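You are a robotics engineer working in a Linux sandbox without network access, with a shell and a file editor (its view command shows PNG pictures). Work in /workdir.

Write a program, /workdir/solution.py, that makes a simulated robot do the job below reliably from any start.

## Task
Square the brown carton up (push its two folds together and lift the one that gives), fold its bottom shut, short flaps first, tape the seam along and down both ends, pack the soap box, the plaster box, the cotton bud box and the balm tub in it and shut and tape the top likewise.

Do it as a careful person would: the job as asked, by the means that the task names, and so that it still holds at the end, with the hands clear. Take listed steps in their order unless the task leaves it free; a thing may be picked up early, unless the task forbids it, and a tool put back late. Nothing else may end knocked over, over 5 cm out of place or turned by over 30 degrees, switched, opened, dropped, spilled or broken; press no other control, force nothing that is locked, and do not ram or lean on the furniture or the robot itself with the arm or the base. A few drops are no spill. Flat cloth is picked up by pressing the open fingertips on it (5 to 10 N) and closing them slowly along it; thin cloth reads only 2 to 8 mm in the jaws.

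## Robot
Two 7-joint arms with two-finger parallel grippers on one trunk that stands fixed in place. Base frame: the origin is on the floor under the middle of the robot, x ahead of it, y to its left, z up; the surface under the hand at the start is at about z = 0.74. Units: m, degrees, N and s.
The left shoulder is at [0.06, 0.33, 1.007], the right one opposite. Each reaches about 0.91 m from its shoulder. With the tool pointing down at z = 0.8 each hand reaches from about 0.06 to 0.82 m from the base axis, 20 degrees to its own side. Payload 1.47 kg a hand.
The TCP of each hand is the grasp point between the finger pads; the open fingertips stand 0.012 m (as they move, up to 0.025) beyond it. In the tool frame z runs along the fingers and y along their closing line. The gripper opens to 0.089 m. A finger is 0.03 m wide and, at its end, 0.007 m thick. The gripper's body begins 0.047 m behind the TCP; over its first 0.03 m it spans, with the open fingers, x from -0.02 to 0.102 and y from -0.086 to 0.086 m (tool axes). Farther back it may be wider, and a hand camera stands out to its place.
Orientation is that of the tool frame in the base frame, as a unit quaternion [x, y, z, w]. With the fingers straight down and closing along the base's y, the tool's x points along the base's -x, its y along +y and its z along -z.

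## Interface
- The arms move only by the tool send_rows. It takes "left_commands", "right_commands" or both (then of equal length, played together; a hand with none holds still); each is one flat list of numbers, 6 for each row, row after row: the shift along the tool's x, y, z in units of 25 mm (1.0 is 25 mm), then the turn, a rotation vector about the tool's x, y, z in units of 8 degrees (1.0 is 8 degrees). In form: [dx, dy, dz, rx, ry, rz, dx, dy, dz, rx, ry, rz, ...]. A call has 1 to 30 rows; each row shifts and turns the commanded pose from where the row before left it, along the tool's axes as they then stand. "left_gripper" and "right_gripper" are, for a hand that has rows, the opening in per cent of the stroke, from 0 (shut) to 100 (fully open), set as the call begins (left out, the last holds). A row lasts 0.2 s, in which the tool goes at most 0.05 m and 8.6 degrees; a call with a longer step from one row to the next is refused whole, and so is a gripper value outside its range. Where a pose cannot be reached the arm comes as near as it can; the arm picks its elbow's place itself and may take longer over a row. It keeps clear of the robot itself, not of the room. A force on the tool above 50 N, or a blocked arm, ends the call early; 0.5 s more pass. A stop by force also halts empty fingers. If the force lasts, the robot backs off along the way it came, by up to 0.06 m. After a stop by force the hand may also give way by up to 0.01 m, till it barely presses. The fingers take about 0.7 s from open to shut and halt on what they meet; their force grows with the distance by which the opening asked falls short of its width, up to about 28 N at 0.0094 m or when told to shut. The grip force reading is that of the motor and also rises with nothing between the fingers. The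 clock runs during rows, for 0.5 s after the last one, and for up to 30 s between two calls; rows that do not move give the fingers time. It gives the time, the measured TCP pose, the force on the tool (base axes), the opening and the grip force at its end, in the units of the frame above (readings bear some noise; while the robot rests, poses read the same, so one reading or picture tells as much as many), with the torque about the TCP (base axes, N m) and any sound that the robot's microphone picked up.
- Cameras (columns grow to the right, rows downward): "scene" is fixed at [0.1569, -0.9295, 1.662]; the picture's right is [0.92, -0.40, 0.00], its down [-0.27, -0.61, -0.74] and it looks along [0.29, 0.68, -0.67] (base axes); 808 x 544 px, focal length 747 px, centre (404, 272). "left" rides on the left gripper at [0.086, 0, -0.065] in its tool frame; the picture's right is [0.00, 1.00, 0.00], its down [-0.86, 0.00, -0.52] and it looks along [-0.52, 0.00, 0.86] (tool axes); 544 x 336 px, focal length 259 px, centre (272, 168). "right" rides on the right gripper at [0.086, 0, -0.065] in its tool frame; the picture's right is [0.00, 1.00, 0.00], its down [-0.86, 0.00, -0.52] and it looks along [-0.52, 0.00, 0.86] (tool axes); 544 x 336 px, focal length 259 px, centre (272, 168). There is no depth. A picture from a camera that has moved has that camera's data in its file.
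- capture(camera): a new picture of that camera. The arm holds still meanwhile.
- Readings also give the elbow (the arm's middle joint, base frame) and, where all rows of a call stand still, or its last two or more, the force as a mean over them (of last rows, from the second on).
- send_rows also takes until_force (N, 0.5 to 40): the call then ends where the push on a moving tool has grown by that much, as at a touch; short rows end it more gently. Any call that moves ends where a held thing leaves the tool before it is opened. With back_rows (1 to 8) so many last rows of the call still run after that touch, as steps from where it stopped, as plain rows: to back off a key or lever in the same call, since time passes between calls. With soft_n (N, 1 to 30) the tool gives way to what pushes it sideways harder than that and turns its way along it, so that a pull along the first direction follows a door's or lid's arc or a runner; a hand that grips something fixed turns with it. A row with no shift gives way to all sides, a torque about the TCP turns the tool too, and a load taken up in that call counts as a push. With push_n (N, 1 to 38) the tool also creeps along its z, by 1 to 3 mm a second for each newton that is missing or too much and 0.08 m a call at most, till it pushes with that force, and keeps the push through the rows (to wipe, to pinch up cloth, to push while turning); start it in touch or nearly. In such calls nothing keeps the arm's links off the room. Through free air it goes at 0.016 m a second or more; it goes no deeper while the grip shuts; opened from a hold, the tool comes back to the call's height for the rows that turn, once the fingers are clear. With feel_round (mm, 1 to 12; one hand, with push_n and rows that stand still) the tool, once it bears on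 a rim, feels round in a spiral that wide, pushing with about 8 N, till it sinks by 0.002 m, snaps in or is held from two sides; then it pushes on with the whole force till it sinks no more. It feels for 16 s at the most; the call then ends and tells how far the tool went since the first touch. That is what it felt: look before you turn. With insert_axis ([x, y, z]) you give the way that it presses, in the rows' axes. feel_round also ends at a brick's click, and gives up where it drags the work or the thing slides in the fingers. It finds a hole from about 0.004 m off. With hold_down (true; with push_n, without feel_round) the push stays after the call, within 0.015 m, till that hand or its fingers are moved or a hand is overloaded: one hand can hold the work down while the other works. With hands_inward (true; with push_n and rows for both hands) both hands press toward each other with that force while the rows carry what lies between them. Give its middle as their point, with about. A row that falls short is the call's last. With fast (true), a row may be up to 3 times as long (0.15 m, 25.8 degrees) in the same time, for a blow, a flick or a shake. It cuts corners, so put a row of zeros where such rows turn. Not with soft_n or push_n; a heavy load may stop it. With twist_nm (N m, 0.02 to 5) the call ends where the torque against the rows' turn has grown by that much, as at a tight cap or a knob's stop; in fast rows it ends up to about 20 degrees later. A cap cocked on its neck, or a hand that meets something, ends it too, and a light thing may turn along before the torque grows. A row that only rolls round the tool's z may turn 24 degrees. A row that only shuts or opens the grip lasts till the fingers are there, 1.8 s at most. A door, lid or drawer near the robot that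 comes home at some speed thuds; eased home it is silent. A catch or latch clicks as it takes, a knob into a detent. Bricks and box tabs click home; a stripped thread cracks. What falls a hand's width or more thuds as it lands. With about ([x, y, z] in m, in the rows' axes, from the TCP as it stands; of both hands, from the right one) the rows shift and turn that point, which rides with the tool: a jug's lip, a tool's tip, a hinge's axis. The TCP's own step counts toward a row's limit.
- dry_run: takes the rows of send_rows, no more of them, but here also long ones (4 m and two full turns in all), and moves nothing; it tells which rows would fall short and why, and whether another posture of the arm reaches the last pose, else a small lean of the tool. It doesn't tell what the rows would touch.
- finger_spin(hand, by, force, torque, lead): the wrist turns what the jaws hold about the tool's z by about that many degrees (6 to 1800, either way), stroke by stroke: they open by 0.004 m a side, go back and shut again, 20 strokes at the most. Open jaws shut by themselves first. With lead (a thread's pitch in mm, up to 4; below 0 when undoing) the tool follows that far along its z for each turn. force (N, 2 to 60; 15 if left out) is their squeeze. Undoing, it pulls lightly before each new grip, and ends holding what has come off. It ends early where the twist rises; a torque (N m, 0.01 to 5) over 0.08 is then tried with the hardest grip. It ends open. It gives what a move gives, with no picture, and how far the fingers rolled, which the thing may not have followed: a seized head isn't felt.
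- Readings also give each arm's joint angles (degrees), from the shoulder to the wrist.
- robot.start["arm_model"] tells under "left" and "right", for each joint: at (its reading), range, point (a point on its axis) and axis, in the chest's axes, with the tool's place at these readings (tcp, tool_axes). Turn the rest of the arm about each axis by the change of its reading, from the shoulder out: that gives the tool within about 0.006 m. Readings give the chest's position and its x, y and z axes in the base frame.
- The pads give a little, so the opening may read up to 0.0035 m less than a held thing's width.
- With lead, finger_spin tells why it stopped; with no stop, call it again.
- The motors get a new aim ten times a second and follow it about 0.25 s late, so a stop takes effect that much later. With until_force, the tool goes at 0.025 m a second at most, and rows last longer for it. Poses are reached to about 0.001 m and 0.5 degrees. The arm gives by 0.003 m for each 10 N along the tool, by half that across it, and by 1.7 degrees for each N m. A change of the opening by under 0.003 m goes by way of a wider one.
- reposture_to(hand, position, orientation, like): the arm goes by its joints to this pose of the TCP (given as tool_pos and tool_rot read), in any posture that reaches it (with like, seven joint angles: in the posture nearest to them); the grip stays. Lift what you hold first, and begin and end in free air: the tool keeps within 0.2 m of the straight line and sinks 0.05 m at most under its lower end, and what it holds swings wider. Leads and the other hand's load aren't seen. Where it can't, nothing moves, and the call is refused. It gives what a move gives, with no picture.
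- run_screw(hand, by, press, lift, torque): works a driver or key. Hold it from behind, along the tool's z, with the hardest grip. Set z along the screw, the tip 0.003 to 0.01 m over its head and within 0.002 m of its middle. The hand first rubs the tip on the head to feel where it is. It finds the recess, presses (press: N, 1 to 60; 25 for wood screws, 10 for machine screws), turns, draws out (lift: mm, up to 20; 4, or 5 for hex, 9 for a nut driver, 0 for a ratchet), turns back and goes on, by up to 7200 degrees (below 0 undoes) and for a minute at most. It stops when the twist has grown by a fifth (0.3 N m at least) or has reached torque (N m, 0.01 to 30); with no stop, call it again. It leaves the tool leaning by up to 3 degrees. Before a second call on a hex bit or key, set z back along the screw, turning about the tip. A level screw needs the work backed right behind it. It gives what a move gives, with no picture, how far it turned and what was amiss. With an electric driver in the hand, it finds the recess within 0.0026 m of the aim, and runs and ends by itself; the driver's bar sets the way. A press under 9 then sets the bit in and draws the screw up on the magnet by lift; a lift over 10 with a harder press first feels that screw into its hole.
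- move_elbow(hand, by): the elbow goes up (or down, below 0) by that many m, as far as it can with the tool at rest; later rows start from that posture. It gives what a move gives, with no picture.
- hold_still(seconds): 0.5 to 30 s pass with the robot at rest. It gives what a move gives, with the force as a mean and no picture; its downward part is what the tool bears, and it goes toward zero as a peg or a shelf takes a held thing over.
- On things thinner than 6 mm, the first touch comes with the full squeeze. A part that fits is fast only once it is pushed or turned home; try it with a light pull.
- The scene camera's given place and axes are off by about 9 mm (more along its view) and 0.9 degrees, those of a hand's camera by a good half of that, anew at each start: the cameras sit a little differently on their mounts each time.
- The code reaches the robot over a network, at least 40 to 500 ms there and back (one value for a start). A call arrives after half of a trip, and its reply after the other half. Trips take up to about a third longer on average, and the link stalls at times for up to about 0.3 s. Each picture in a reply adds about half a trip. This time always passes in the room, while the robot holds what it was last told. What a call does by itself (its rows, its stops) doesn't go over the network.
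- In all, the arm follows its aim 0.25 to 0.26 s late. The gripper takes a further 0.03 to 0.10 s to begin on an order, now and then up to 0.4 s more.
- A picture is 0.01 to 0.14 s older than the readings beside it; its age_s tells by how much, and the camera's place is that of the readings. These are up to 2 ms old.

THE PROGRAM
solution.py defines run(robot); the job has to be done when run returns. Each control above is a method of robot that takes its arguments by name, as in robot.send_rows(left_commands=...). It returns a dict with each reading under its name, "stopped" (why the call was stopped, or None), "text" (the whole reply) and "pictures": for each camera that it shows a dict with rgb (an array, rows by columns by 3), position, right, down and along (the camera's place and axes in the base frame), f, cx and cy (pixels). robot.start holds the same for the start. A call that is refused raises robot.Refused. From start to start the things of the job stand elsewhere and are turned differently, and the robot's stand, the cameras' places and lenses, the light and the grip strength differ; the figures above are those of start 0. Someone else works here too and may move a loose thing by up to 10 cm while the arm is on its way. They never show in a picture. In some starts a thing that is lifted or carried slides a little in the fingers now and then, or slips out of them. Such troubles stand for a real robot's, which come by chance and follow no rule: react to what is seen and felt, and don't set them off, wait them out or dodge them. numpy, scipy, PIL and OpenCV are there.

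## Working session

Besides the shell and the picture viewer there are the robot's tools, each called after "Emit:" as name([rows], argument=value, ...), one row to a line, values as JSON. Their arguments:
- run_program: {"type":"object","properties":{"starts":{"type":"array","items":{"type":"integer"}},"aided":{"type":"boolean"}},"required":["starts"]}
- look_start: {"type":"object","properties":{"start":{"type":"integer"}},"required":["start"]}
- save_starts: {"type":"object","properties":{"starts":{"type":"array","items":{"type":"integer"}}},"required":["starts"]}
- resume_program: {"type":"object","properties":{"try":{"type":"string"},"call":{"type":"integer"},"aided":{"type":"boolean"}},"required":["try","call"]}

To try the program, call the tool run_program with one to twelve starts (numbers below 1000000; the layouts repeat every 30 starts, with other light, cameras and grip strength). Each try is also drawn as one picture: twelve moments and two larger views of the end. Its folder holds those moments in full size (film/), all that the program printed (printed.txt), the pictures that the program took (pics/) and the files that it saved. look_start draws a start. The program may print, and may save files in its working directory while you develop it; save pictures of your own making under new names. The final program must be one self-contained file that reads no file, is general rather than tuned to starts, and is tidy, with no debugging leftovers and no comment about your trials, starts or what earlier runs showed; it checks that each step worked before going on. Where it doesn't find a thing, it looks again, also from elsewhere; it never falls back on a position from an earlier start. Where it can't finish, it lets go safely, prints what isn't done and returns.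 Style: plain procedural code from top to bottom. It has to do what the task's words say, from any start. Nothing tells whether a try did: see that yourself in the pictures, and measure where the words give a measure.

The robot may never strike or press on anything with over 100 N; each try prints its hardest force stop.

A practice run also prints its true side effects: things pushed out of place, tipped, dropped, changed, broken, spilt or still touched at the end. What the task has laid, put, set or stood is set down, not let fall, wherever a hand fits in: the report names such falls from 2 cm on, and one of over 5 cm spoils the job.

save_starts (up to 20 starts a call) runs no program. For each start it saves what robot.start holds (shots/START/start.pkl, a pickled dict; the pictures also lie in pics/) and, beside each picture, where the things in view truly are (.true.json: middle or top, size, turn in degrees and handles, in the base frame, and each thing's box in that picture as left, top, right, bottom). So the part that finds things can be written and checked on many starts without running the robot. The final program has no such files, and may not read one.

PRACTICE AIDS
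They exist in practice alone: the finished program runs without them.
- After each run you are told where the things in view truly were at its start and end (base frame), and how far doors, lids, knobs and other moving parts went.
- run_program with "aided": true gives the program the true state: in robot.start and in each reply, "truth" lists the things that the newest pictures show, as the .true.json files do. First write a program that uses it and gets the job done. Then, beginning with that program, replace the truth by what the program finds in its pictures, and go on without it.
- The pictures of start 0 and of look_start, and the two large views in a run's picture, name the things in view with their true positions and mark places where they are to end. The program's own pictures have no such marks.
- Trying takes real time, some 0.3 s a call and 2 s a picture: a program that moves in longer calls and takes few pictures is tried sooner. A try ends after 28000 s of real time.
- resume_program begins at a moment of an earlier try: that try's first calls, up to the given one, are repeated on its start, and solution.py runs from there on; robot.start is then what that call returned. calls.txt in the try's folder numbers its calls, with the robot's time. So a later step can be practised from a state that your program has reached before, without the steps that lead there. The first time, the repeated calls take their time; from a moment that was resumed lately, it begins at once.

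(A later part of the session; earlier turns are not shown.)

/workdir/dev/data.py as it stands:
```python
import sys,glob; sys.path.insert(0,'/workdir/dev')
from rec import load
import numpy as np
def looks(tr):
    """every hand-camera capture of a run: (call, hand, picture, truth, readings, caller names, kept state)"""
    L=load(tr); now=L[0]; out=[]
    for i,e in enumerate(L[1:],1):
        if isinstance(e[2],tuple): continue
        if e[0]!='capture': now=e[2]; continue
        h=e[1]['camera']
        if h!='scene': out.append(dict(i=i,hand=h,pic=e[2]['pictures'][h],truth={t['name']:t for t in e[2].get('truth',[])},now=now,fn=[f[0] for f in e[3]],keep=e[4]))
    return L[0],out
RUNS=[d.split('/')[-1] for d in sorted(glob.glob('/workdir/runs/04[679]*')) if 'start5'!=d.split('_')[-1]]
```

```bash
cd /workdir; cat src/c_steps.py
```

```text
# ---------------------------------------------------------------- the carton

def approach_carton(poses_at, wrist=None, widths=None):
    """Bring the hands to poses over the carton and look, till the carton stays where it was seen."""
    for _ in range(4):
        box = S["box"]
        if wrist:
            rise()
            for hand, pose in poses_at(box).items():
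                swing(hand, shifted(pose, Z * max(0, 1.0 - pose[0][2])), wrist)
        go(poses_at(box), rows=4, widths=widths)
        wrist, seen = None, see_carton(poses_at(box))
        if norm(seen["mid"] - box["mid"]) < 0.025 and seen["u"] @ box["u"] > cos(8):
            return seen
    raise Trouble("the carton does not stay in its place")


def survey():
    """Find the carton and the tape gun, and pick the place to work at."""
    for hand, y in (("right", -0.17), ("left", 0.26)):
        swing(hand, camera_pose(np.array([0.47, y, TABLE]), -Z, 0.45, -X), CAMERA_FAR)
    x, y = front_wall(see_flat_carton())[:2]
    S["work"] = np.array([max(0.405, x - 0.087), max(-0.135, y - 0.155), TABLE])
    S["gun"] = see_gun(None)


def front_wall(box):
    """The middle of the wall that a lying carton rests on, at the table's height."""
    point = box["mid"] + box["u"] * 0.075 * cos(box["angle"])
    return np.array([point[0], point[1], TABLE])


def square_up():
    """Push the two folds together, lift the right one, and bend the walls past square so that they spring back to it."""
    gap = 0.030

    def left_edge(box, s, lean):
        axes = tool_axes(-sin(lean) * box["u"] - cos(lean) * Z, box["v"])
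        return place(front_wall(box) + s * box["u"] + Z * (0.0003 + 0.014 * sin(lean)), axes, [0, 0.007, TIP])

    def right_edge(box, s, height, lean):
        axes = tool_axes(sin(lean) * box["u"] - cos(lean) * Z, box["v"])
        return place(front_wall(box) + s * box["u"] + Z * height, axes, [0, gap / 2, tip_length(gap)])

    def outside(box, margin, lift=0.0):
        start = box["angle"] if box["angle"] > 10 else 2
        return {"left": shifted(left_edge(box, 0.11 + margin, 10), Z * lift),
                "right": right_edge(box, -0.11 - 0.15 * cos(start) - margin, 0.008 + 0.15 * (sin(start) - sin(2)) + lift, 20)}

    box = approach_carton(lambda b: outside(b, 0.014, 0.07), CAMERA_FAR, {"left": 0, "right": gap})
    u, start = box["u"], box["angle"] if box["angle"] > 10 else 2
    go(outside(box, 0.014, 0.02), step=0.02)
    go(outside(box, 0.014), step=0.005)
    squeeze = np.interp(start, [0, 10, 30, 80], [0.017, 0.017, 0.006, 0.002])
    go(outside(box, -squeeze), rows=10)
    (left, left_axes), (right, right_axes) = measured("left"), measured("right")
    left_fold = (left + left_axes @ [0, 0.007, TIP] - front_wall(box)) @ u
    hinge = (right + right_axes @ [0, gap / 2, tip_length(gap)] - front_wall(box)) @ u + 0.15 * cos(start)

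    def opening(angle):
        slide = 0.04 * (angle - start) / (90 - start)
        push = np.interp(angle, [0, 10, 30, 80], [0.018, 0.018, 0.006, 0.002])
        sag = np.interp(angle, [0, 20, 60, 80], [0, 0, 0.005, 0.007])
        return {"left": left_edge(box, left_fold - slide - push, np.interp(angle, [20, 70], [10, 25])),
                "right": right_edge(box, hinge - slide + (push - 0.15) * cos(angle), 0.008 + 0.15 * (sin(angle) - sin(2)) - sag, 20)}

    def top_edge(angle, sag=None, lean=0):
        sag = np.interp(angle, [85, 110, 125], [0.005, 0.003, 0.001]) if sag is None else sag
        return {"right": right_edge(box, hinge - 0.04 - 0.15 * cos(angle), 0.0065 + 0.15 * sin(angle) - sag, lean)}

    angles = np.r_[span(2, 15, 1.3), span(15, 80, 2.6)]
    sweep(opening, angles[angles > min(start, 79)])
    go({"left": shifted(S["left"], u * 0.002), **top_edge(86, 0.010, 10)}, rows=6)
    go({"left": shifted(S["left"], u * 0.003), **top_edge(92, 0.007, 2)}, rows=6)
    shift("left", u * 0.012 + Z * 0.004, rows=3)
    shift("left", u * 0.02 + Z * 0.06)
    shift("left", u * 0.10 + Z * 0.12)
    sweep(top_edge, span(92, 135, 3))
    wait(22)
    sweep(top_edge, span(135, 105, 3))
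    go(top_edge(100, -0.02), rows=4)
    shift("right", -u * 0.10 + Z * 0.10)
    S["box"] = dict(box, mid=front_wall(box) - u * 0.04 + Z * MIDDLE["lying"], angle=90.0)
    box = approach_carton(over_ends, CAMERA_UP)
    if abs(box["angle"] - 90) > 8:
        raise Trouble("the carton is not square")


def at_ends(point, u, tilt, reach):
    """Both hands with their fingertips on the end walls, reach from the point, swung by tilt about u."""
    down = turn(u, tilt) @ -Z
    return {hand: place(point + side * reach * u, tool_axes(-side * cos(38) * u + sin(38) * down, -down), [0.015, 0, tip_length(0.056)])
            for hand, side in SIDES.items()}


def over_ends(box):
    return at_ends(np.array([box["mid"][0], box["mid"][1], 0.97]), box["u"], 0, 0.20)


def quarter_turn(tilt, end_tilt, stance, spot, above=0.0):
    """Press the carton between the hands, above its middle by so much, turn it about its length and set it on a spot."""
    box = approach_carton(over_ends, CAMERA_UP, dict.fromkeys(HANDS, 0.052))
    if box["stance"] == stance:
        return
    u, hold = box["u"], box["mid"] + Z * above
    rest = spot + Z * MIDDLE[stance] + turn(Y, end_tilt - tilt) @ Z * above

    def carried(k, lift):
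        point = hold + (rest - hold) * k
        point[2] = TABLE + (hold[2] - TABLE) * cos(90 * k) + (rest[2] - TABLE) * sin(90 * k) + lift
        return at_ends(point, unit(u + (Y - u) * k), tilt + (end_tilt - tilt) * k, 0.107)

    go(at_ends(hold + Z * 0.04, u, tilt, 0.15))
    go(at_ends(hold, u, tilt, 0.128), step=0.015)
    go(carried(0, 0), step=0.004)
    if min(side * reading(hand, "contact_force") @ u for hand, side in SIDES.items()) < 3:
        raise Trouble("the hands do not hold the carton")
    # The fingers open a little on the way, so that one of them may lift off the wall without ending the move.
    stations = [(0, 0.008), (0, 0.016)] + [(k, 0.016) for k in span(0, 1, 0.05)] + [(1, lift) for lift in span(0.016, 0, 0.003)]
    sweep(lambda station: carried(*station), stations, dict.fromkeys(HANDS, 0.056))
    go(at_ends(rest, Y, end_tilt, 0.12), step=0.004, widths=dict.fromkeys(HANDS, 0.06))
    go(at_ends(rest + Z * 0.03, Y, end_tilt, 0.15), step=0.015)
    S["box"] = dict(box, mid=spot + Z * MIDDLE[stance], u=Y, v=X, stance=stance)
    if approach_carton(over_ends)["stance"] != stance:
        raise Trouble("the carton did not come to stand " + stance)


def fold_short_flaps():
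    """Fold both short flaps in together, far enough and for long enough that they stay down."""
    def pressing(box, angle, off=0.0, lift=0.0):
        poses = {}
        for hand, side in SIDES.items():
            inward = -side * box["u"]
            along, out = sin(angle) * inward + cos(angle) * Z, sin(angle) * Z - cos(angle) * inward
            point = box["mid"] - 0.1115 * inward + Z * (0.047 + lift) + 0.055 * along + (0.0015 + off) * out
            edge = -0.015 * np.clip((105 - angle) / 15, -1, 1)
            poses[hand] = place(point, tool_axes(sin(15) * inward - cos(15) * Z, -inward), [edge, 0, TIP])
        return poses

    def hovering(box):
        return pressing(box, 0, 0.03, 0.07)

    box = approach_carton(hovering, CAMERA_OUT, {"left": 0, "right": 0})
    if min(box["short"]) < 70:
        deepest = 138 if box["stance"] == "upright" else 142
        go(pressing(box, 0, 0.025), step=0.02)
        go(pressing(box, 0), step=0.008)
        sweep(lambda angle: pressing(box, angle), np.r_[span(0, 130, 6), span(130, deepest, 3)])
        wait(30)
        sweep(lambda angle: pressing(box, angle), span(deepest, 60, 6))
        go(pressing(box, 45, lift=0.07), step=0.02)
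        S["box"] = dict(box, short=(86.0, 86.0))
        if min(approach_carton(hovering)["short"]) < 70:
            raise Trouble("a short flap does not stay down")


def from_near(box):
    """The left hand's axes for holding the seam, leaning back out of the tape gun's way."""
    back = sin(28) * box["u"] - cos(28) * box["v"]
    return tool_axes(-sin(47) * back - cos(47) * Z, -back)


def on_seam(box, s, lift):
    """The left hand with one open fingertip on each long flap."""
    return place(box["mid"] + s * box["u"] + Z * (HALF_H + lift), from_near(box), [-0.015, 0, tip_length(0.06)])


def fold_long_flaps():
    """Fold both long flaps shut and leave the left hand holding them."""
    def pressing(box, angle, off=0.0, lift=0.0):
        u, poses = box["u"], {}
        for hand, side in SIDES.items():
            inward = side * box["v"]
            along, out = sin(angle) * inward + cos(angle) * Z, sin(angle) * Z - cos(angle) * inward
            radius = np.interp(angle, [40, 90], [0.052, 0.064 if side > 0 else 0.052])
            point = box["mid"] - 0.0765 * inward + Z * (0.051 + lift) + radius * along + (0.0015 + off) * out
            point -= u * (0.06 if side > 0 else 0.078)
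            axes = from_near(box) if side > 0 else tool_axes(sin(28) * u - cos(28) * Z + sin(8) * box["v"], -u)
            poses[hand] = place(point + out * (0.015 * abs(axes[:, 0] @ out) + 0.007 * abs(axes[:, 1] @ out)), axes, [0, 0, TIP])
        return poses

    def hovering(box):
        return pressing(box, 0, 0.02, 0.07)

    rise()
    swing("right", shifted(hovering(S["box"])["right"], Z * 0.03 - Y * 0.05), CAMERA_OUT)
    swing("left", shifted(hovering(S["box"])["left"], Z * 0.04 + Y * 0.12), FROM_NEAR)
    box = approach_carton(hovering, widths={"left": 0, "right": 0})
    u, v = box["u"], box["v"]
    go(pressing(box, 0, 0.02), step=0.02)
    go(pressing(box, 0), step=0.008)
    sweep(lambda angle: pressing(box, angle), span(0, 94, 5))
    for width in (0.02, 0.04, 0.06):
        point = box["mid"] - 0.057 * u - 0.020 * v + Z * 0.056
        go({"left": place(point, from_near(box), [-0.015, width / 2 + 0.0035, tip_length(width)])}, rows=2, widths={"left": width})
    go({"left": on_seam(box, -0.031, -0.010)}, rows=3)
    shift("right", Z * 0.02, step=0.005)
    shift("right", Z * 0.09 - u * 0.09)
    S["box"] = dict(box, long=(90.0, 90.0))
    box = see_carton(["right"])
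    if min(box["long"]) < 84 or reading("left", "contact_force")[2] < 6:
        raise Trouble("the long flaps are not held shut")


# ---------------------------------------------------------------- the tape gun

def about_nose(gun, angle, lean, lift=0.0):
    """The right hand at the handle of a gun that is tipped up about its nose."""
    point = gun[0] + gun[1] @ (GUN_NOSE + turn(Y, angle) @ (GUN_GRIP - GUN_NOSE)) + Z * lift
    return {"right": place(point, gun[1] @ turn(Y, -lean) @ np.diag([1.0, -1, -1]), [0, 0, 0.0245])}


def take_gun():
    """Pinch the handle lightly, tip the gun up till it hangs from the fingers, then grip it hard."""
    swing("right", camera_pose(S["gun"][0] - X * 0.05, -Z, 0.36, -X), CAMERA_FAR)
    grip("right", STROKE)
    gun = see_gun(S["gun"])
    for _ in range(4):
        go(about_nose(gun, 0, 0, 0.16), widths={"right": 0.056})
        go(about_nose(gun, 0, 0, 0.07), step=0.03)
        guess, gun = gun, see_gun(gun)
        if norm(gun[0] - guess[0]) < 0.015:
            break
    S["gun"] = gun
    go(about_nose(gun, 0, 0, 0.03), step=0.02)
    if not go(about_nose(gun, 0, 0), step=0.006, until_force=8):
        raise Trouble("the fingers met the tape gun")
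    go(about_nose(gun, 0, 0), rows=5, widths={"right": 0.0187})
    if not 0.0195 < reading("right", "width") < 0.026:
        raise Trouble("the fingers did not get the gun's handle")
    S["holding"]["right"] = 0.012
    sweep(lambda angle: about_nose(gun, angle, 0.52 * angle), span(0, 65, 2.5))
    grip("right", 0)
    go(about_nose(gun, 65, 0.52 * 65, 0.06), step=0.01)
    go({"right": (np.array([S["work"][0] + 0.06, S["work"][1] - 0.28, 1.08]), tool_axes(-Z, X))}, step=0.02, spin=4)
    wait(1.5)
    S["weight"] = reading("right", "contact_force")[2]
    see_held_gun()


def return_gun():
    """Stand the gun on its nose where it lay, and lay it down with a light grip."""
    gun, (_, held) = S["gun"], S["held"]
    lean = np.degrees(np.arctan2(held[2, 0], held[0, 0])) - 60

    def laying(angle, lift=0.0):
        return about_nose(gun, angle, lean * angle / 60, lift)

    rise(["right"], 1.08)
    go(laying(60, 0.10), step=0.02, spin=5)
    go(laying(60, 0.035), step=0.02)
    go(laying(60, -0.004), step=0.005, until_force=3)
    sweep(laying, span(60, 3, 2.5), {"right": 0.0187})
    go(laying(0, -0.004), step=0.003, until_force=4)
    del S["holding"]["right"]
    grip("right", 0.056)
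    shift("right", Z * 0.07, step=0.02)
    if norm(see_gun(gun)[0] - gun[0]) > 0.04:
        raise Trouble("the tape gun is not back in its place")
    rise(["right"])


def gun_at(box, s, height, lean, aside=0.0):
    """The right hand's pose for the roller's middle at s along the seam and a height over the shut flaps."""
    ahead = -box["u"]
    axes = tool_axes(box["v"], -cos(lean) * ahead - sin(lean) * Z)
    point = box["mid"] + s * ahead + Z * (HALF_H + height) + aside * box["v"]
    return {"right": place(point, axes @ S["held"][1].T, S["held"][0] + S["held"][1] @ ROLLER)}


def roller_state(box, lean):
    """Where the roller is, and the force on it: as a vector, and as an angle from the first wall's normal."""
    position, axes = measured("right")
    origin, gun = axes @ S["held"][0], axes @ S["held"][1]
    arm, weight = origin + gun @ ROLLER, Z * S["weight"]
    moment = reading("right", "moment") - np.cross(origin + gun @ GUN_MASS_AT, weight)
    force = unit(arm) * ((reading("right", "contact_force") - weight) @ unit(arm)) + np.cross(moment, arm) / (arm @ arm)
    force -= box["v"] * (force @ box["v"])
    if norm(force) > 18:
        raise Trouble("the roller is caught")
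    at = position + arm - box["mid"]
    return {"s": -at @ box["u"], "height": at[2] - HALF_H, "aside": at @ box["v"], "force": force, "lean": lean,
            "angle": (np.degrees(np.arctan2(force[2], force @ box["u"])) + 90) % 360 - 90}


def roll(box, state, by, angle, push, lean=None):
    """Move the roller on, pressing it with push on a face whose normal has that angle."""
    lean = state["lean"] if lean is None else lean
    ahead = -box["u"]

    def give(force, lean):
        along = cos(lean) * ahead + sin(lean) * Z
        return 0.0026 * force - 0.0021 * along * (along @ force)

    roller = S["held"][0] + S["held"][1] @ ROLLER
    point = S["right"][0] + S["right"][1] @ roller + by - 0.5 * state["aside"] * box["v"]
    point += give(state["force"], state["lean"]) - give(push * (sin(angle) * Z - cos(angle) * ahead), lean)
    pose = place(point, turn(np.cross(Z, ahead), state["lean"] - lean) @ S["right"][1], roller)
    rows = int(max(norm(pose[0] - S["right"][0]) / 0.006, abs(lean - state["lean"]) / 2.5)) + 1
    play({"right": between(S["right"], pose, rows) + [pose] * 3})
    return roller_state(box, lean)


def tape_seam():
    """Roll tape up the left wall, along the seam and down the right wall, and cut it."""
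    box, stay = S["box"], np.zeros(3)
    u, v = box["u"], box["v"]
    for s, height, lean, aside in ((0.15, 0.03, 40, 0.07), (0.03, 0.035, 42, 0.08), (-0.16, 0.035, 50, 0.08), (-0.16, -0.02, 72, 0), (-0.15, -0.065, 86, 0)):
        go(gun_at(box, s, height, lean, aside), step=0.03, spin=5)
    see_held_gun()
    go(gun_at(box, -0.15, -0.065, 86), rows=3)
    S["heard"].clear()
    state = roll(box, roller_state(box, 86), -u * 0.025, 0, 1)
    for push in (2.5, 3, 3.5, 4, 4.5, 5, 5):
        state = roll(box, state, stay, 0, push)
    while state["angle"] < 20 and state["height"] < 0.015:
        state = roll(box, state, Z * np.clip(-0.004 - state["height"], 0.005, 0.015), 0, 5)
    for _ in range(10):
        if state["angle"] < 76:
            a = np.clip(state["angle"], 0, 90)
            b = min(a + 30, 90)
            state = roll(box, state, ROLLER_R * ((cos(b) - cos(a)) * u + (sin(b) - sin(a)) * Z), b, 5)
    for _ in range(2):
        state = roll(box, state, -u * 0.012, 90, 7)
    shift("left", Z * 0.03, step=0.004)
    shift("left", -v * 0.12, step=0.02)
    state = roller_state(box, 86)
    while state["s"] < 0.085:
        state = roll(box, state, -u * 0.02, 90, 7, np.interp(state["s"] + 0.02, [-0.085, 0.085], [86, 38]))
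    go({"left": shifted(on_seam(box, 0.06, 0.02), -v * 0.12)}, step=0.02)
    go({"left": on_seam(box, 0.06, 0.02)}, step=0.02)
    go({"left": on_seam(box, 0.06, -0.010)}, step=0.005)
    state = roller_state(box, state["lean"])
    while state["force"][2] > 2.5 and state["s"] < 0.14:
        state = roll(box, state, -u * 0.004, 90, 5.5, 38)
    state = roll(box, state, -u * 0.003 - Z * 0.012, 180, 0)
    for _ in range(4):
        if -state["force"] @ u < 4.2:
            state = roll(box, state, stay, 180, 5)
    for _ in range(4):
        state = roll(box, state, -Z * 0.0125, 180, 5)
    whole = "snap" not in S["heard"]
    S["heard"].clear()
    for lean in (42, 46, 50, 54):
        if "snap" not in S["heard"]:
            state = roll(box, state, stay, 180, 5, lean)
    roll(box, state, stay, 180, 0)
    shift("right", -u * 0.03, step=0.005)
    go(gun_at(box, 0.20, 0.0, 60), step=0.015, spin=4)
    see_held_gun()
    shift("left", Z * 0.03, step=0.005)
    upright = tool_axes(-Z, S["left"][1][:, 0])
    go({"left": (S["left"][0] + Z * 0.05, upright)}, step=0.02, spin=6)
    go({"left": (box["mid"] * [1, 1, 0] + u * 0.14 + Z * 1.02, upright)}, step=0.03)
    if not whole:
        print("the tape parted")


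# ---------------------------------------------------------------- the goods

def take_good(name):
    """Grip one of the goods across its width, with the camera on the side away from the arm."""
    width, _, height = GOODS[name]

    def over(good, lift):
        middle, along = good
        along = along * np.sign(along @ (middle - [0.06, 0.33, 0]))
        point = np.array([middle[0], middle[1], middle[2] - height / 2 + 0.009 + lift])
        return {"left": place(point, tool_axes(-Z, along), [0, 0, tip_length(width)])}

    rise(["left"])
    swing("left", camera_pose(np.array([S["work"][0] + 0.06, 0.30, TABLE]), -Z, 0.45, -X), CAMERA_FAR)
    good = see_good(name)
    for _ in range(4):
        go(over(good, 0.12), widths={"left": width + 0.022})
        go(over(good, 0.06), step=0.03)
        guess, good = good, see_good(name, good)
        if norm(good[0] - guess[0]) < 0.015:
            break
    go(over(good, 0.04), step=0.02)
    if not go(over(good, 0), step=0.006, until_force=6):
        raise Trouble("the fingers met the " + name)
    grip("left", width - 0.008)
    if abs(reading("left", "width") - width) > 0.0045:
        raise Trouble("the fingers did not get the " + name)
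    S["holding"]["left"] = width - 0.006
    go(over(good, 0.08), step=0.02)


def pack(name, end, side):
    """Set one of the goods into a quarter of the carton. The far ones are then pushed to the wall, to leave room for the fingers."""
    width, _, height = GOODS[name]

    def inside(box, s, aside, lift, lean=0.0):
        u, v = box["u"], box["v"]
        point = box["mid"] + end * s * u + aside * v + Z * (lift + 0.007 - HALF_H)
        return {"left": place(point, tool_axes(sin(lean) * v - cos(lean) * Z, -end * u), [0, 0, tip_length(width)])}

    take_good(name)
    go({"left": (S["left"][0] * [1, 1, 0] + [-0.04, 0, 0.98], S["left"][1])}, step=0.03)
    twist = np.degrees(np.arctan2(S["left"][1][1, 0], S["left"][1][0, 0]))
    go({"left": (np.array([S["work"][0], S["box"]["mid"][1] + 0.2, 1.0]), tool_axes(-Z, turn(Z, (twist - 90 * end) / 2) @ X))}, step=0.03, spin=6)
    box = approach_carton(lambda b: {**inside(b, 0.028, 0, 0.215), "right": over_ends(b)["right"]})
    if not (go(inside(box, 0.028, 0, 0.062), step=0.008, until_force=6)):
        raise Trouble("the hand met the carton")
    go(inside(box, 0.047, 0.028 * side, 0.055, 16 * side), step=0.008, spin=3)
    go(inside(box, 0.047, 0.028 * side, 0.010, 16 * side), step=0.004, until_force=3)
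    del S["holding"]["left"]
    grip("left", width + 0.007)
    go(inside(box, 0.047, 0.028 * side, 0.055, 16 * side), step=0.008)
    go(inside(box, 0.040, -0.012 * (side > 0), 0.060), step=0.008, spin=3, widths={"left": 0})
    if side > 0:
        go(inside(box, 0.045, -0.014, 0.012), step=0.008, until_force=4)
        go(inside(box, 0.045, 0.075 - width - 0.013, 0.012), step=0.004)
    go(inside(box, 0.030, 0, 0.06), step=0.015)
    go(inside(box, 0.028, 0, 0.215), step=0.025)
    see_packed(name)


# ---------------------------------------------------------------- the job

def shut_and_tape():
    fold_short_flaps()
    fold_long_flaps()
    take_gun()
    tape_seam()
    return_gun()
    approach_carton(over_ends, CAMERA_UP)


def run(robot):
    S.clear()
    S.update(robot=robot, now=robot.start, heard=[], holding={})
    S.update({hand: measured(hand) for hand in HANDS})
    survey()
    square_up()
    quarter_turn(-10, 80, "bottom up", S["work"])
    shut_and_tape()
    quarter_turn(80, -10, "lying", S["work"] + [-0.02, 0.04, 0])
    quarter_turn(80, -10, "upright", S["work"] * [1, 0, 1] - Y * 0.085, 0.03)
    for name, end, side in zip(GOODS, (-1, -1, 1, 1), (1, -1, 1, -1)):
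        pack(name, end, side)
    shut_and_tape()
```

```bash
cd /workdir; echo ------; cat src/b_truth.py; echo ------; cat dev/mk.sh; echo ------; cat dev/proxy2.py
```

```text
------
# ---- practice only: the seeing layer from the truth
def photos(hands):
    T={}
    for h in hands:
        r=S['robot'].capture(camera=h)
        for t in r.get('truth',[]): T[t['name']]=t
    return T
def true_box(T):
    out=[]; A=np.array
    for n in ('back','right','left'):
        t=T.get('brown carton %s wall'%n)
        if not t: continue
        ax=unit(t['axis']); d=A(t['centre'])-t['pivot']; d=unit(d-ax*(d@ax)); W=180-t['now'] if n=='back' else t['now']
        if n=='back': u=d; w=turn(ax,W)@-u; c=A(t['centre'])-0.0765*w
        else:
            w=d if n=='right' else -d; u=-turn(ax,-W)@w; c=A(t['centre'])+(0.1115*u if n=='right' else -0.1115*u)
        out.append((c,u,w,-ax))
    if not out: return None
    c,u,w,a=np.mean(out,0); u=unit(u*[1,1,0]); u*=np.sign(u[1])
    st='lying' if abs(a[2])<.5 else 'upright' if a[2]>0 else 'bottom up'
    e='top' if st=='upright' else 'bottom'; f=lambda n:T.get('brown carton %s %s flap'%(n,e),{}).get('now',np.nan)
    return dict(mid=c,u=u,v=np.cross(u,Z),angle=W,stance=st,short=(f('left'),f('right')),long=(f('front'),f('back')))
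def see_carton(hands):
    b=true_box(photos(hands))
    if b is None: b=true_box(photos(['scene']))
    S['box']=b; return b
def see_flat_carton(): return see_carton(HANDS)
def see_gun(guess=None):
    g=photos(['right']).get('red tape gun')
    if not g and guess is None: g=photos(['scene']).get('red tape gun')
    if not g: return guess or (S['work']+[.1,-.3,.029],np.eye(3))
    return np.array(g['centre']),turn(Z,g['yaw'])
def see_held_gun():
    g=photos(['right'])['red tape gun']; p,R=measured('right'); c=R.T@(np.array(g['centre'])-p); h=R.T@(np.array(g['handles'][0])-p); d=c-h
    tau=np.degrees(np.arctan2(d[2],d[0])); G=np.column_stack([[cos(tau),0,sin(tau)],[0,-1,0],[sin(tau),0,-cos(tau)]])
    S['held']=(h-G@[-.094,-.019,0],G)
def see_good(name,guess=None):
    g=photos(['left']).get(name) or photos(['scene'])[name]; c=np.array(g['centre'])
    return c,(turn(Z,g['yaw'])@Y if name!='balm tub' else guess[1] if guess else X)
def see_packed(name): photos(['left'])


------
#!/bin/bash
# mk.sh truth|see [try N]
cd /workdir
{ cat src/a_base.py; [ $1 = truth ] && cat src/b_truth.py || cat src/b_see.py; cat src/c_steps.py; [ $1 = see ] && sed -n '/^def true_box/,/^def see_carton/p' src/b_truth.py | head -n -1
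if [ -n "$2" ]; then echo "_SRC='$(ls -d /workdir/runs/$2*)/rec.pkl'; _N=$3"; else echo "_SRC=None; _N=0"; fi; cat dev/proxy2.py; } > solution.py; python -m py_compile solution.py
------


# ---- practice-only wrapper: records and logs replies, replays them when resuming ----
import pickle as _pk, builtins as _bi, traceback as _tb, sys as _sys
_LOG=open('log.txt','w'); _TR={}
def dbg(*a): _bi.print(*a,file=_LOG); _LOG.flush()
def _f(p,k=1): return ','.join('%.0f'%(x*k) for x in p)
def _truth(T):
    o=[]; D={t['name']:t for t in T}
    try:
        b=true_box(D)
        if b: o.append('B[%s] y%.0f W%.0f %s s%s l%s'%(_f(b['mid'],1000),np.degrees(np.arctan2(b['v'][1],b['v'][0])),b['angle'],b['stance'][:2],_f(b['short']),_f(b['long'])))
    except NameError: pass
    return ' '.join(o),D
class _Proxy:
    def __init__(s,robot,src,n):
        s.r=robot; s.Refused=robot.Refused; s.n=n; s.i=0; s.f=open('rec.pkl','wb'); s.old=[]
        if src:
            with open(src,'rb') as f:
                try:
                    while True: s.old.append(_pk.load(f))
                except EOFError: pass
            s.start=s.old.pop(0)
        else: s.start=robot.start
        _pk.dump(s.start,s.f); s.warned=0; s.last={}
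    def __getattr__(s,name):
        def call(**kw):
            s.i+=1; globals()['CALL']=s.i; name_=name
            fr=[(f.name,f.lineno) for f in _tb.extract_stack()[:-1] if 'solution' in f.filename]
            fr=[f for f in fr if f[0] not in ('run','go','play','sweep','shift','photos','<lambda>','attempt')]
            if s.i<=s.n:
                nm,k,rep=s.old[s.i-1][:3]
                same=nm==name and k.keys()==kw.keys() and all((np.shape(k[a])==np.shape(kw[a]) and np.allclose(k[a],kw[a],atol=0.06 if a!='like' else 3)) if not isinstance(k[a],str) else k[a]==kw[a] for a in k)
                if not same and s.warned<3: s.warned+=1; _bi.print('REPLAY MISMATCH at call',s.i,nm,name)
                kw=k; name_=nm
            else:
                try: rep=getattr(s.r,name)(**kw)
                except s.Refused as e: rep=('refused',str(e))
            keep={k:S[k] for k in ('box','held','work') if k in S}
            _pk.dump((name_,kw,rep,fr,keep),s.f); s.f.flush()
            where='>'.join(f[0] for f in fr[-2:])+':%d'%(fr[-1][1] if fr else 0)
            if isinstance(rep,tuple): dbg('#%d'%s.i,where,'REFUSED',rep[1]); raise s.Refused(rep[1])
            tr,D=_truth(rep.get('truth',[])); _TR.update(D); line='#%d %s'%(s.i,where)
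            if name_=='capture': line+=' PIC '+kw['camera']
            else:
                line+=' t%.0f'%rep['time_s']
                for h in HANDS:
                    F=rep[h+'_contact_force']
                    if h+'_commands' in kw or kw.get('hand')==h or norm(F)>2.5: line+=' %s[%s] F[%s] w%.0f'%(h[0].upper(),_f(rep[h+'_tool_pos'],1000),_f(F),1000*rep[h+'_width'])
                if name_=='reposture_to': line+=' q'+_f(rep[kw['hand']+'_joint angles'])
            if tr!=s.last.get('B'): line+=' '+tr; s.last['B']=tr
            for n,t in D.items():
                if n in GOODS or n=='red tape gun':
                    x='%s[%s] y%.0f t%.0f'%(n.split()[-2][:3],_f(t['centre'],1000),t['yaw'],t['tilt']); o=s.last.get(n)
                    if o is None or (norm(np.array(t['centre'])-o)>.0025 and (name_=='capture' or n in GOODS or 'roll' not in where)): line+=' '+x; s.last[n]=np.array(t['centre'])
            if 'heard' in rep['text']: line+=' <%s>'%rep['text'].split('heard:')[-1].split('\n')[0].strip()
            if rep['stopped']: line+=' STOP '+rep['stopped'][11:70]
            if 'out of reach' in rep['text']: line+=' SHORT '+[l for l in rep['text'].split('\n') if 'out of reach' in l][0][:200]
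            dbg(line)
            return rep
        return call
_rs=roller_state
def roller_state(box,lean):
    st=_rs(box,lean); dbg('      b%.0f s%.0f h%.0f v%.0f f%.1f a%.0f'%(lean,st['s']*1e3,st['height']*1e3,st['aside']*1e3,norm(st['force']),st['angle'])); return st
_run=run
def run(robot):
    try: _run(_Proxy(robot,_SRC,_N))
    except Exception: _bi.print(_tb.format_exc()[-700:]); dbg(_tb.format_exc()[-300:])
    _bi.print('calls',globals().get('CALL'))
```

```bash
cd /workdir; cat dev/vis.py; echo ------; cat dev/fake.py; echo -----; cat dev/lg.sh dev/ends.py dev/rec.py; ls; ls runs 2>/dev/null | tail -5; df -h . | tail -1
```

```text
"""offline harness for the seeing layer"""
import sys,os,pickle; sys.path.insert(0,'/workdir/dev')
from data import *
import cv2
src=open('/workdir/src/a_base.py').read()+(open('/workdir/src/b_see.py').read() if os.path.exists('/workdir/src/b_see.py') else '')
t=open('/workdir/src/b_truth.py').read(); src+=t[t.index('def true_box'):t.index('def see_carton')]
exec(compile(src,'see','exec'),globals())
def cached(tr):
    p='/workdir/tmp/looks_%s.pkl'%tr
    if not os.path.exists(p): pickle.dump(looks(tr),open(p,'wb'))
    return pickle.load(open(p,'rb'))
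def mont(ims,cols,out='tmp/m.png',sc=1):
    ims=[cv2.resize(i,(int(544*sc),int(336*sc)),interpolation=cv2.INTER_AREA) for i in ims]
    while len(ims)%cols: ims.append(ims[0]*0)
    cv2.imwrite('/workdir/'+out,np.vstack([np.hstack(ims[i:i+cols]) for i in range(0,len(ims),cols)])[...,::-1])
def label(im,s):
    cv2.putText(im,s,(4,22),0,.7,(0,0,0),4); cv2.putText(im,s,(4,22),0,.7,(255,255,0),2); return im
def tbox(T):
    b=true_box(T)
    if b is None: return None
    # lying with the top toward the robot cannot be told from u alone: take the top axis from a wall
    for e in ('bottom','top'): b[e]=[T.get('brown carton %s %s flap'%(n,e),{}).get('now',np.nan) for n in ('left','right','front','back')]
    return b
def tgood(T,n):
    g=T.get(n)
    return (np.array(g['centre']),turn(Z,g['yaw'])) if g and g['tilt']<3 else None
def fill_flaps(L):
    """true carton for each look, with unlisted flaps carried over from neighbours"""
    last=dict(bottom=[0]*4,top=[0]*4)
    for k,l in enumerate(L):
        T=dict(l['truth'])
        for o in L[max(k-1,0):k+2]:
            if abs(o['i']-l['i'])==1: T.update(o['truth'])
        b=l['box']=tbox(T); l['T']=T
        if b:
            for e in last: b[e]=last[e]=[y if np.isnan(x) else x for x,y in zip(b[e],last[e])]
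def draw(view,parts,im=None,col=(0,255,0)):
    im=view['rgb'].copy() if im is None else im
    for p in parts: cv2.polylines(im,[cv2.convexHull(np.int32(16*project(view,p)-8))],True,col,1,cv2.LINE_AA,4)
    return im
S['mount']={h:np.zeros(6) for h in HANDS}
S['white']={}
def marks_img(view,parts,field,reach=6,gain=4):
    im=view['rgb'].copy(); im=(im*.8).astype(np.uint8); im[field>0]=(im[field>0]*[1.25,1.2,1]).clip(0,255); im[field==0]=(im[field==0]*[1,1,2]).clip(0,255)
    a,b,sh,n,at=outline(view,parts)
    if len(at):
        o=edge_offsets(field,at,n,reach)
        for p,k,d in zip(at,n,o):
            if np.isfinite(d): cv2.line(im,tuple(np.int32(p*16)),tuple(np.int32((p+k*d*gain)*16)),(0,255,0) if d>0 else (255,0,255),1,cv2.LINE_AA,4)
            else: cv2.circle(im,tuple(np.int32(p*16)),16,(255,0,0),-1,cv2.LINE_AA,4)
    return im
NAMES=['%s wall'%n for n in ('left','right','front','back')]+['%s %s flap'%(n,e) for e in ('bottom','top') for n in ('left','right','front','back')]
def better(b,T):
    idx=[];P=[]
    for k,n in enumerate(NAMES):
        t=T.get('brown carton'+('' if n=='front wall' else ' '+n))
        if t: idx.append(k); P.append(t['centre'])
    def mk(p): u=turn(Z,p[3])@Y; return dict(b,mid=p[:3],u=u,v=np.cross(u,Z))
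    r=least_squares(lambda p:(np.array([x.mean(0) for x in carton_shape(mk(p))])[idx]-P).ravel(),[*b['mid'],-np.degrees(np.arctan2(b['u'][0],b['u'][1]))])
    o=mk(r.x); o['rms']=r.fun.std(); return o
_ff=fill_flaps
def fill_flaps(L):
    _ff(L)
    for l in L:
        if l['box']: l['box']=better(l['box'],l['T'])
class Cam:
    def capture(s,camera): return {'pictures':{camera:s.pic}}
S['robot']=Cam()
def develop(h,pic):
    S['robot'].pic=pic; v=photo(h); v['rgb']=pic['rgb']; return v
def marks_img(view,parts,field,reach=6,gain=4):
    im=view['rgb'].copy(); im=(im*.8).astype(np.uint8); im[field>0]=(im[field>0]*[1.25,1.2,1]).clip(0,255); im[field==0]=(im[field==0]*[1,1,2]).clip(0,255)
    w,n=outline(view,parts)
    if len(w):
        at=project(view,w@np.vstack(parts)); o,_=edges(field,at,n,reach)
        for p,k,d in zip(at,n,o):
            if np.isfinite(d): cv2.line(im,tuple(np.int32(p*16)),tuple(np.int32((p+k*d*gain)*16)),(0,255,0) if d>0 else (255,0,255),1,cv2.LINE_AA,4)
            else: cv2.circle(im,tuple(np.int32(p*16)),16,(255,0,0),-1,cv2.LINE_AA,4)
    return im
def yaw(u): return -np.degrees(np.arctan2(u[0],u[1]))
def prep(tr):
    M=pickle.load(open('/workdir/tmp/mounts.pkl','rb')); st,L=cached(tr); fill_flaps(L); S['white']={}; S['mount']={h:M[tr,h] for h in HANDS}
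    for l in L: l['v']=develop(l['hand'],l['pic'])
    return st,L
np.set_printoptions(suppress=True,linewidth=200)
------
# fake.py cx cy [thr]: run the steps on a kinematic stand-in, print reach and clearance trouble
import sys,traceback; sys.path.insert(0,'/workdir/dev')
import kin as K, numpy as np
from scipy.spatial.transform import Rotation as Rot
A=np.array
G={'__name__':'sol'}; exec(compile(open('/workdir/src/a_base.py').read(),'a','exec'),G); exec(compile(open('/workdir/src/c_steps.py').read(),'c','exec'),G)
class Fake:
    class Refused(Exception): pass
    def __init__(s,c,thr):
        s.start=dict(K._d); s.q={h:A(K._d[h+'_joint angles']) for h in ('left','right')}; s.w={h:.089 for h in s.q}
        s.cmd={h:(A(K._d[h+'_tool_pos']),Rot.from_quat(K._d[h+'_tool_rot']).as_matrix()) for h in s.q}
        s.obs={k:v for k,v in K.room(c).items() if k in('cab','basket','shelf','leaflet','stand')}; s.thr=thr; s.bad={}; s.t=0; s.calls=0
    def where(s):
        fr=[f for f in traceback.extract_stack() if f.filename=='c' and f.name not in('run','<lambda>','shut_and_tape','attempt')]
        return '>'.join('%s:%d'%(f.name,f.lineno) for f in fr[:1])+' '+G['S'].get('box',{}).get('stance','')[:2]
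    def check(s,hands):
        m={}
        for h in hands:
            for n,d in K.clear(h,s.q[h],s.w[h],s.obs).items(): m[h[0]+n]=d*1000-s.thr
            mg=K.margin([s.q[h]]); m[h[0]+'J%d'%(mg.argmin()+1)]=mg.min()-6
            m[h[0]+'sing']=K.smin(h,s.q[h])*1000-45
        m['arms']=K.between(s.q['left'],s.q['right'],s.w['left'],s.w['right'])*1000-s.thr
        for n,d in m.items():
            if d<0: b=s.bad.setdefault(s.where(),{}); b[n]=min(b.get(n,99),int(d+(6 if 'J' in n else 45 if 'sing' in n else s.thr)))
    def reply(s,text=''):
        r={'stopped':None,'text':text}; s.calls+=1
        for h,side in (('left',1),('right',-1)):
            r.update({h+'_tool_pos':s.cmd[h][0],h+'_tool_rot':Rot.from_matrix(s.cmd[h][1]).as_quat(),h+'_joint angles':s.q[h],h+'_moment':np.zeros(3),
                      h+'_width':max(s.w[h],.022) if h=='right' else s.w[h]+.006,h+'_contact_force':A([0,12*side,12.])})
        return r
    def send_rows(s,**kw):
        hands=[h for h in s.q if h+'_commands' in kw]; rows={h:np.reshape(kw[h+'_commands'],(-1,6)) for h in hands}
        for h in hands:
            if h+'_gripper' in kw: s.w[h]=kw[h+'_gripper']*.00089
            assert len(rows[h])<=30 and np.linalg.norm(rows[h][:,:3],axis=1).max()<=2 and np.linalg.norm(rows[h][:,3:],axis=1).max()<=1.07,s.where()
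        n=len(rows[hands[0]]); s.t+=.2*n+.5
        for i in range(n):
            for h in hands:
                p,R=s.cmd[h]; r=rows[h][i]; s.cmd[h]=(p+R@r[:3]*.025,R@Rot.from_rotvec(np.radians(r[3:]*8)).as_matrix())
                s.q[h]=K.track(h,s.q[h],[s.cmd[h]],1)[-1]
                e=np.linalg.norm(K.fk(h,s.q[h])[0]-s.cmd[h][0])
                if e>.004: s.bad.setdefault(s.where(),{})[h[0]+'REACH']=int(e*1000)
            if i%2 or i==n-1: s.check(hands)
        return s.reply()
    def reposture_to(s,hand,position,orientation,like):
        s.cmd[hand]=(A(position),Rot.from_quat(orientation).as_matrix()); q0=s.q[hand]; q1=K.ik(hand,s.cmd[hand],like)[0]; s.t+=3
        for k in np.linspace(0,1,7)[1:]:
            s.q[hand]=q0+(q1-q0)*k; s.check([hand])
            z=K.hand_sph(K.fk(hand,s.q[hand]),s.w[hand]); z=(z[:,2]-z[:,3]).min()
            if z<.9: b=s.bad.setdefault(s.where(),{}); b[hand[0]+'lowswing']=min(b.get(hand[0]+'lowswing',9999),int(z*1000))
        return s.reply()
    def hold_still(s,seconds): s.t+=seconds; return s.reply()
def setup(c,goods=None,gun=(.06,-.41,5)):
    S=G['S']; X,Y,Z=np.eye(3); turn=G['turn']
    def see_carton(hands=None,*a,**k): return S['box']
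    def see_flat(*a):
        S['box']=dict(mid=A([c[0],c[1]-.075,.745]),u=Y,v=X,angle=2.,stance='lying',short=(0,0),long=(0,0)); return S['box']
    def see_held(*a,**k):
        tau=88; Gm=np.column_stack([[K.cd(tau),0,K.sd(tau)],[0,-1,0],[K.sd(tau),0,-K.cd(tau)]]); S['held']=(A([0,0,.0245])-Gm@G['GUN_GRIP'],Gm)
    def see_good(name,guess=None):
        i=list(G['GOODS']).index(name); o,yaw=goods or ((.015,.265),-90)
        return A([c[0]+o[0],c[1]+o[1],.76])+turn(Z,yaw+90)@[(-.06,.06)[i>1],(.045,-.045)[i%2],0],turn(Z,yaw)@Y
    last={}
    def roller_state(box,lean):
        p,R=S['right']; at=p+R@(S['held'][0]+S['held'][1]@G['ROLLER'])-box['mid']; s=-at@box['u']; h=at[2]-G['HALF_H']
        a=last.get('a',0); f=last.get('f',0)
        if a==0 and h>-.002: a=25
        if a==90 and s>.118: f=0
        return dict(s=s,height=h,aside=0,lean=lean,angle=a,force=f*(K.sd(a)*Z+K.cd(a)*box['u']))
    roll=G['roll']
    def froll(box,state,by,angle,push,lean=None):
        last.update(a=angle,f=push); return roll(box,state,by,angle,push,lean)
    def seam():
        last.clear(); seam0()
    seam0=G['tape_seam']
    G.update(see_carton=see_carton,see_flat_carton=see_flat,see_held_gun=see_held,see_good=see_good,see_packed=lambda *a:True,roller_state=roller_state,roll=froll,tape_seam=seam,
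             see_gun=lambda *a,**k:(A([c[0]+gun[0],c[1]+gun[1],.769]),turn(Z,gun[2])))
if __name__=='__main__':
    c=(float(sys.argv[1]),float(sys.argv[2])); setup(c); r=Fake(c,float(sys.argv[3]) if len(sys.argv)>3 else 15)
    try: G['run'](r)
    except Exception: print(traceback.format_exc()[-600:])
    print(c,'time %.0f calls %d'%(r.t,r.calls))
    for k,v in r.bad.items(): print('  ',k,' '.join('%s=%d'%x for x in v.items()))
-----
#!/bin/bash
# lg.sh try from to [width]: compact log
awk -v a=$2 -v b=$3 '/^#/{n=substr($1,2)+0} n>=a&&n<=b' /workdir/runs/$1/log.txt | sed -e 's/tape_seam>roll:[0-9]* //; s/shut_and_tape>//; s/ s90,90 l90,90//; s/-0,/0,/g; s/,-0\]/,0]/g' | awk '/^#/{printf "\n%s",$0;next}{gsub(/^ +/," ");printf "%s",$0}' | cut -c1-${4:-200}; echo
# ends.py run: the last two hand pictures of the carton's ends, after each taping
import sys,glob; sys.path.insert(0,'/workdir/dev')
from rec import load
from PIL import Image, ImageDraw
import numpy as np
rows=[]
for d in sorted(glob.glob('/workdir/runs/%s*'%sys.argv[1])):
    L=load(d.split('/')[-1]); P=[e[2]['pictures'][e[1]['camera']]['rgb'] for e in L[1:] if e[0]=='capture' and any(f[0]=='shut_and_tape' for f in e[3]) and not any(f[0].startswith(('fold','take','tape','return')) for f in e[3])]
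    if P: rows.append((d.split('start')[-1],P[-4:]))
M=Image.new('RGB',(8*160,((len(rows)+1)//2)*130))
for j,(n,P) in enumerate(rows):
    for i,p in enumerate(P):
        p=p[20:240,137:407].astype(float); im=Image.fromarray(np.clip(p*230/np.percentile(p,90),0,255).astype(np.uint8)).resize((160,130),Image.LANCZOS); ImageDraw.Draw(im).text((2,2),n+'.%d'%i,fill=(0,0,255)); M.paste(im,((j%2*4+i)*160,j//2*130))
M.save('/workdir/tmp/m.png')
import pickle,glob,os
def load(tr):
    p='/workdir/runs/%s/rec.pkl'%tr
    f=open(p if os.path.exists(p) else glob.glob('/workdir/runs/%s*/rec.pkl'%tr)[0],'rb'); L=[]
    try:
        while True: L.append(pickle.load(f))
    except EOFError: pass
    return L
__pycache__
dev
pics
runs
shots
solution.py
src
start0
tmp
049_start52
049_start53
049_start54
049_start56
049_start57
/dev/vda        252G  3.9G   78G   5% /
```

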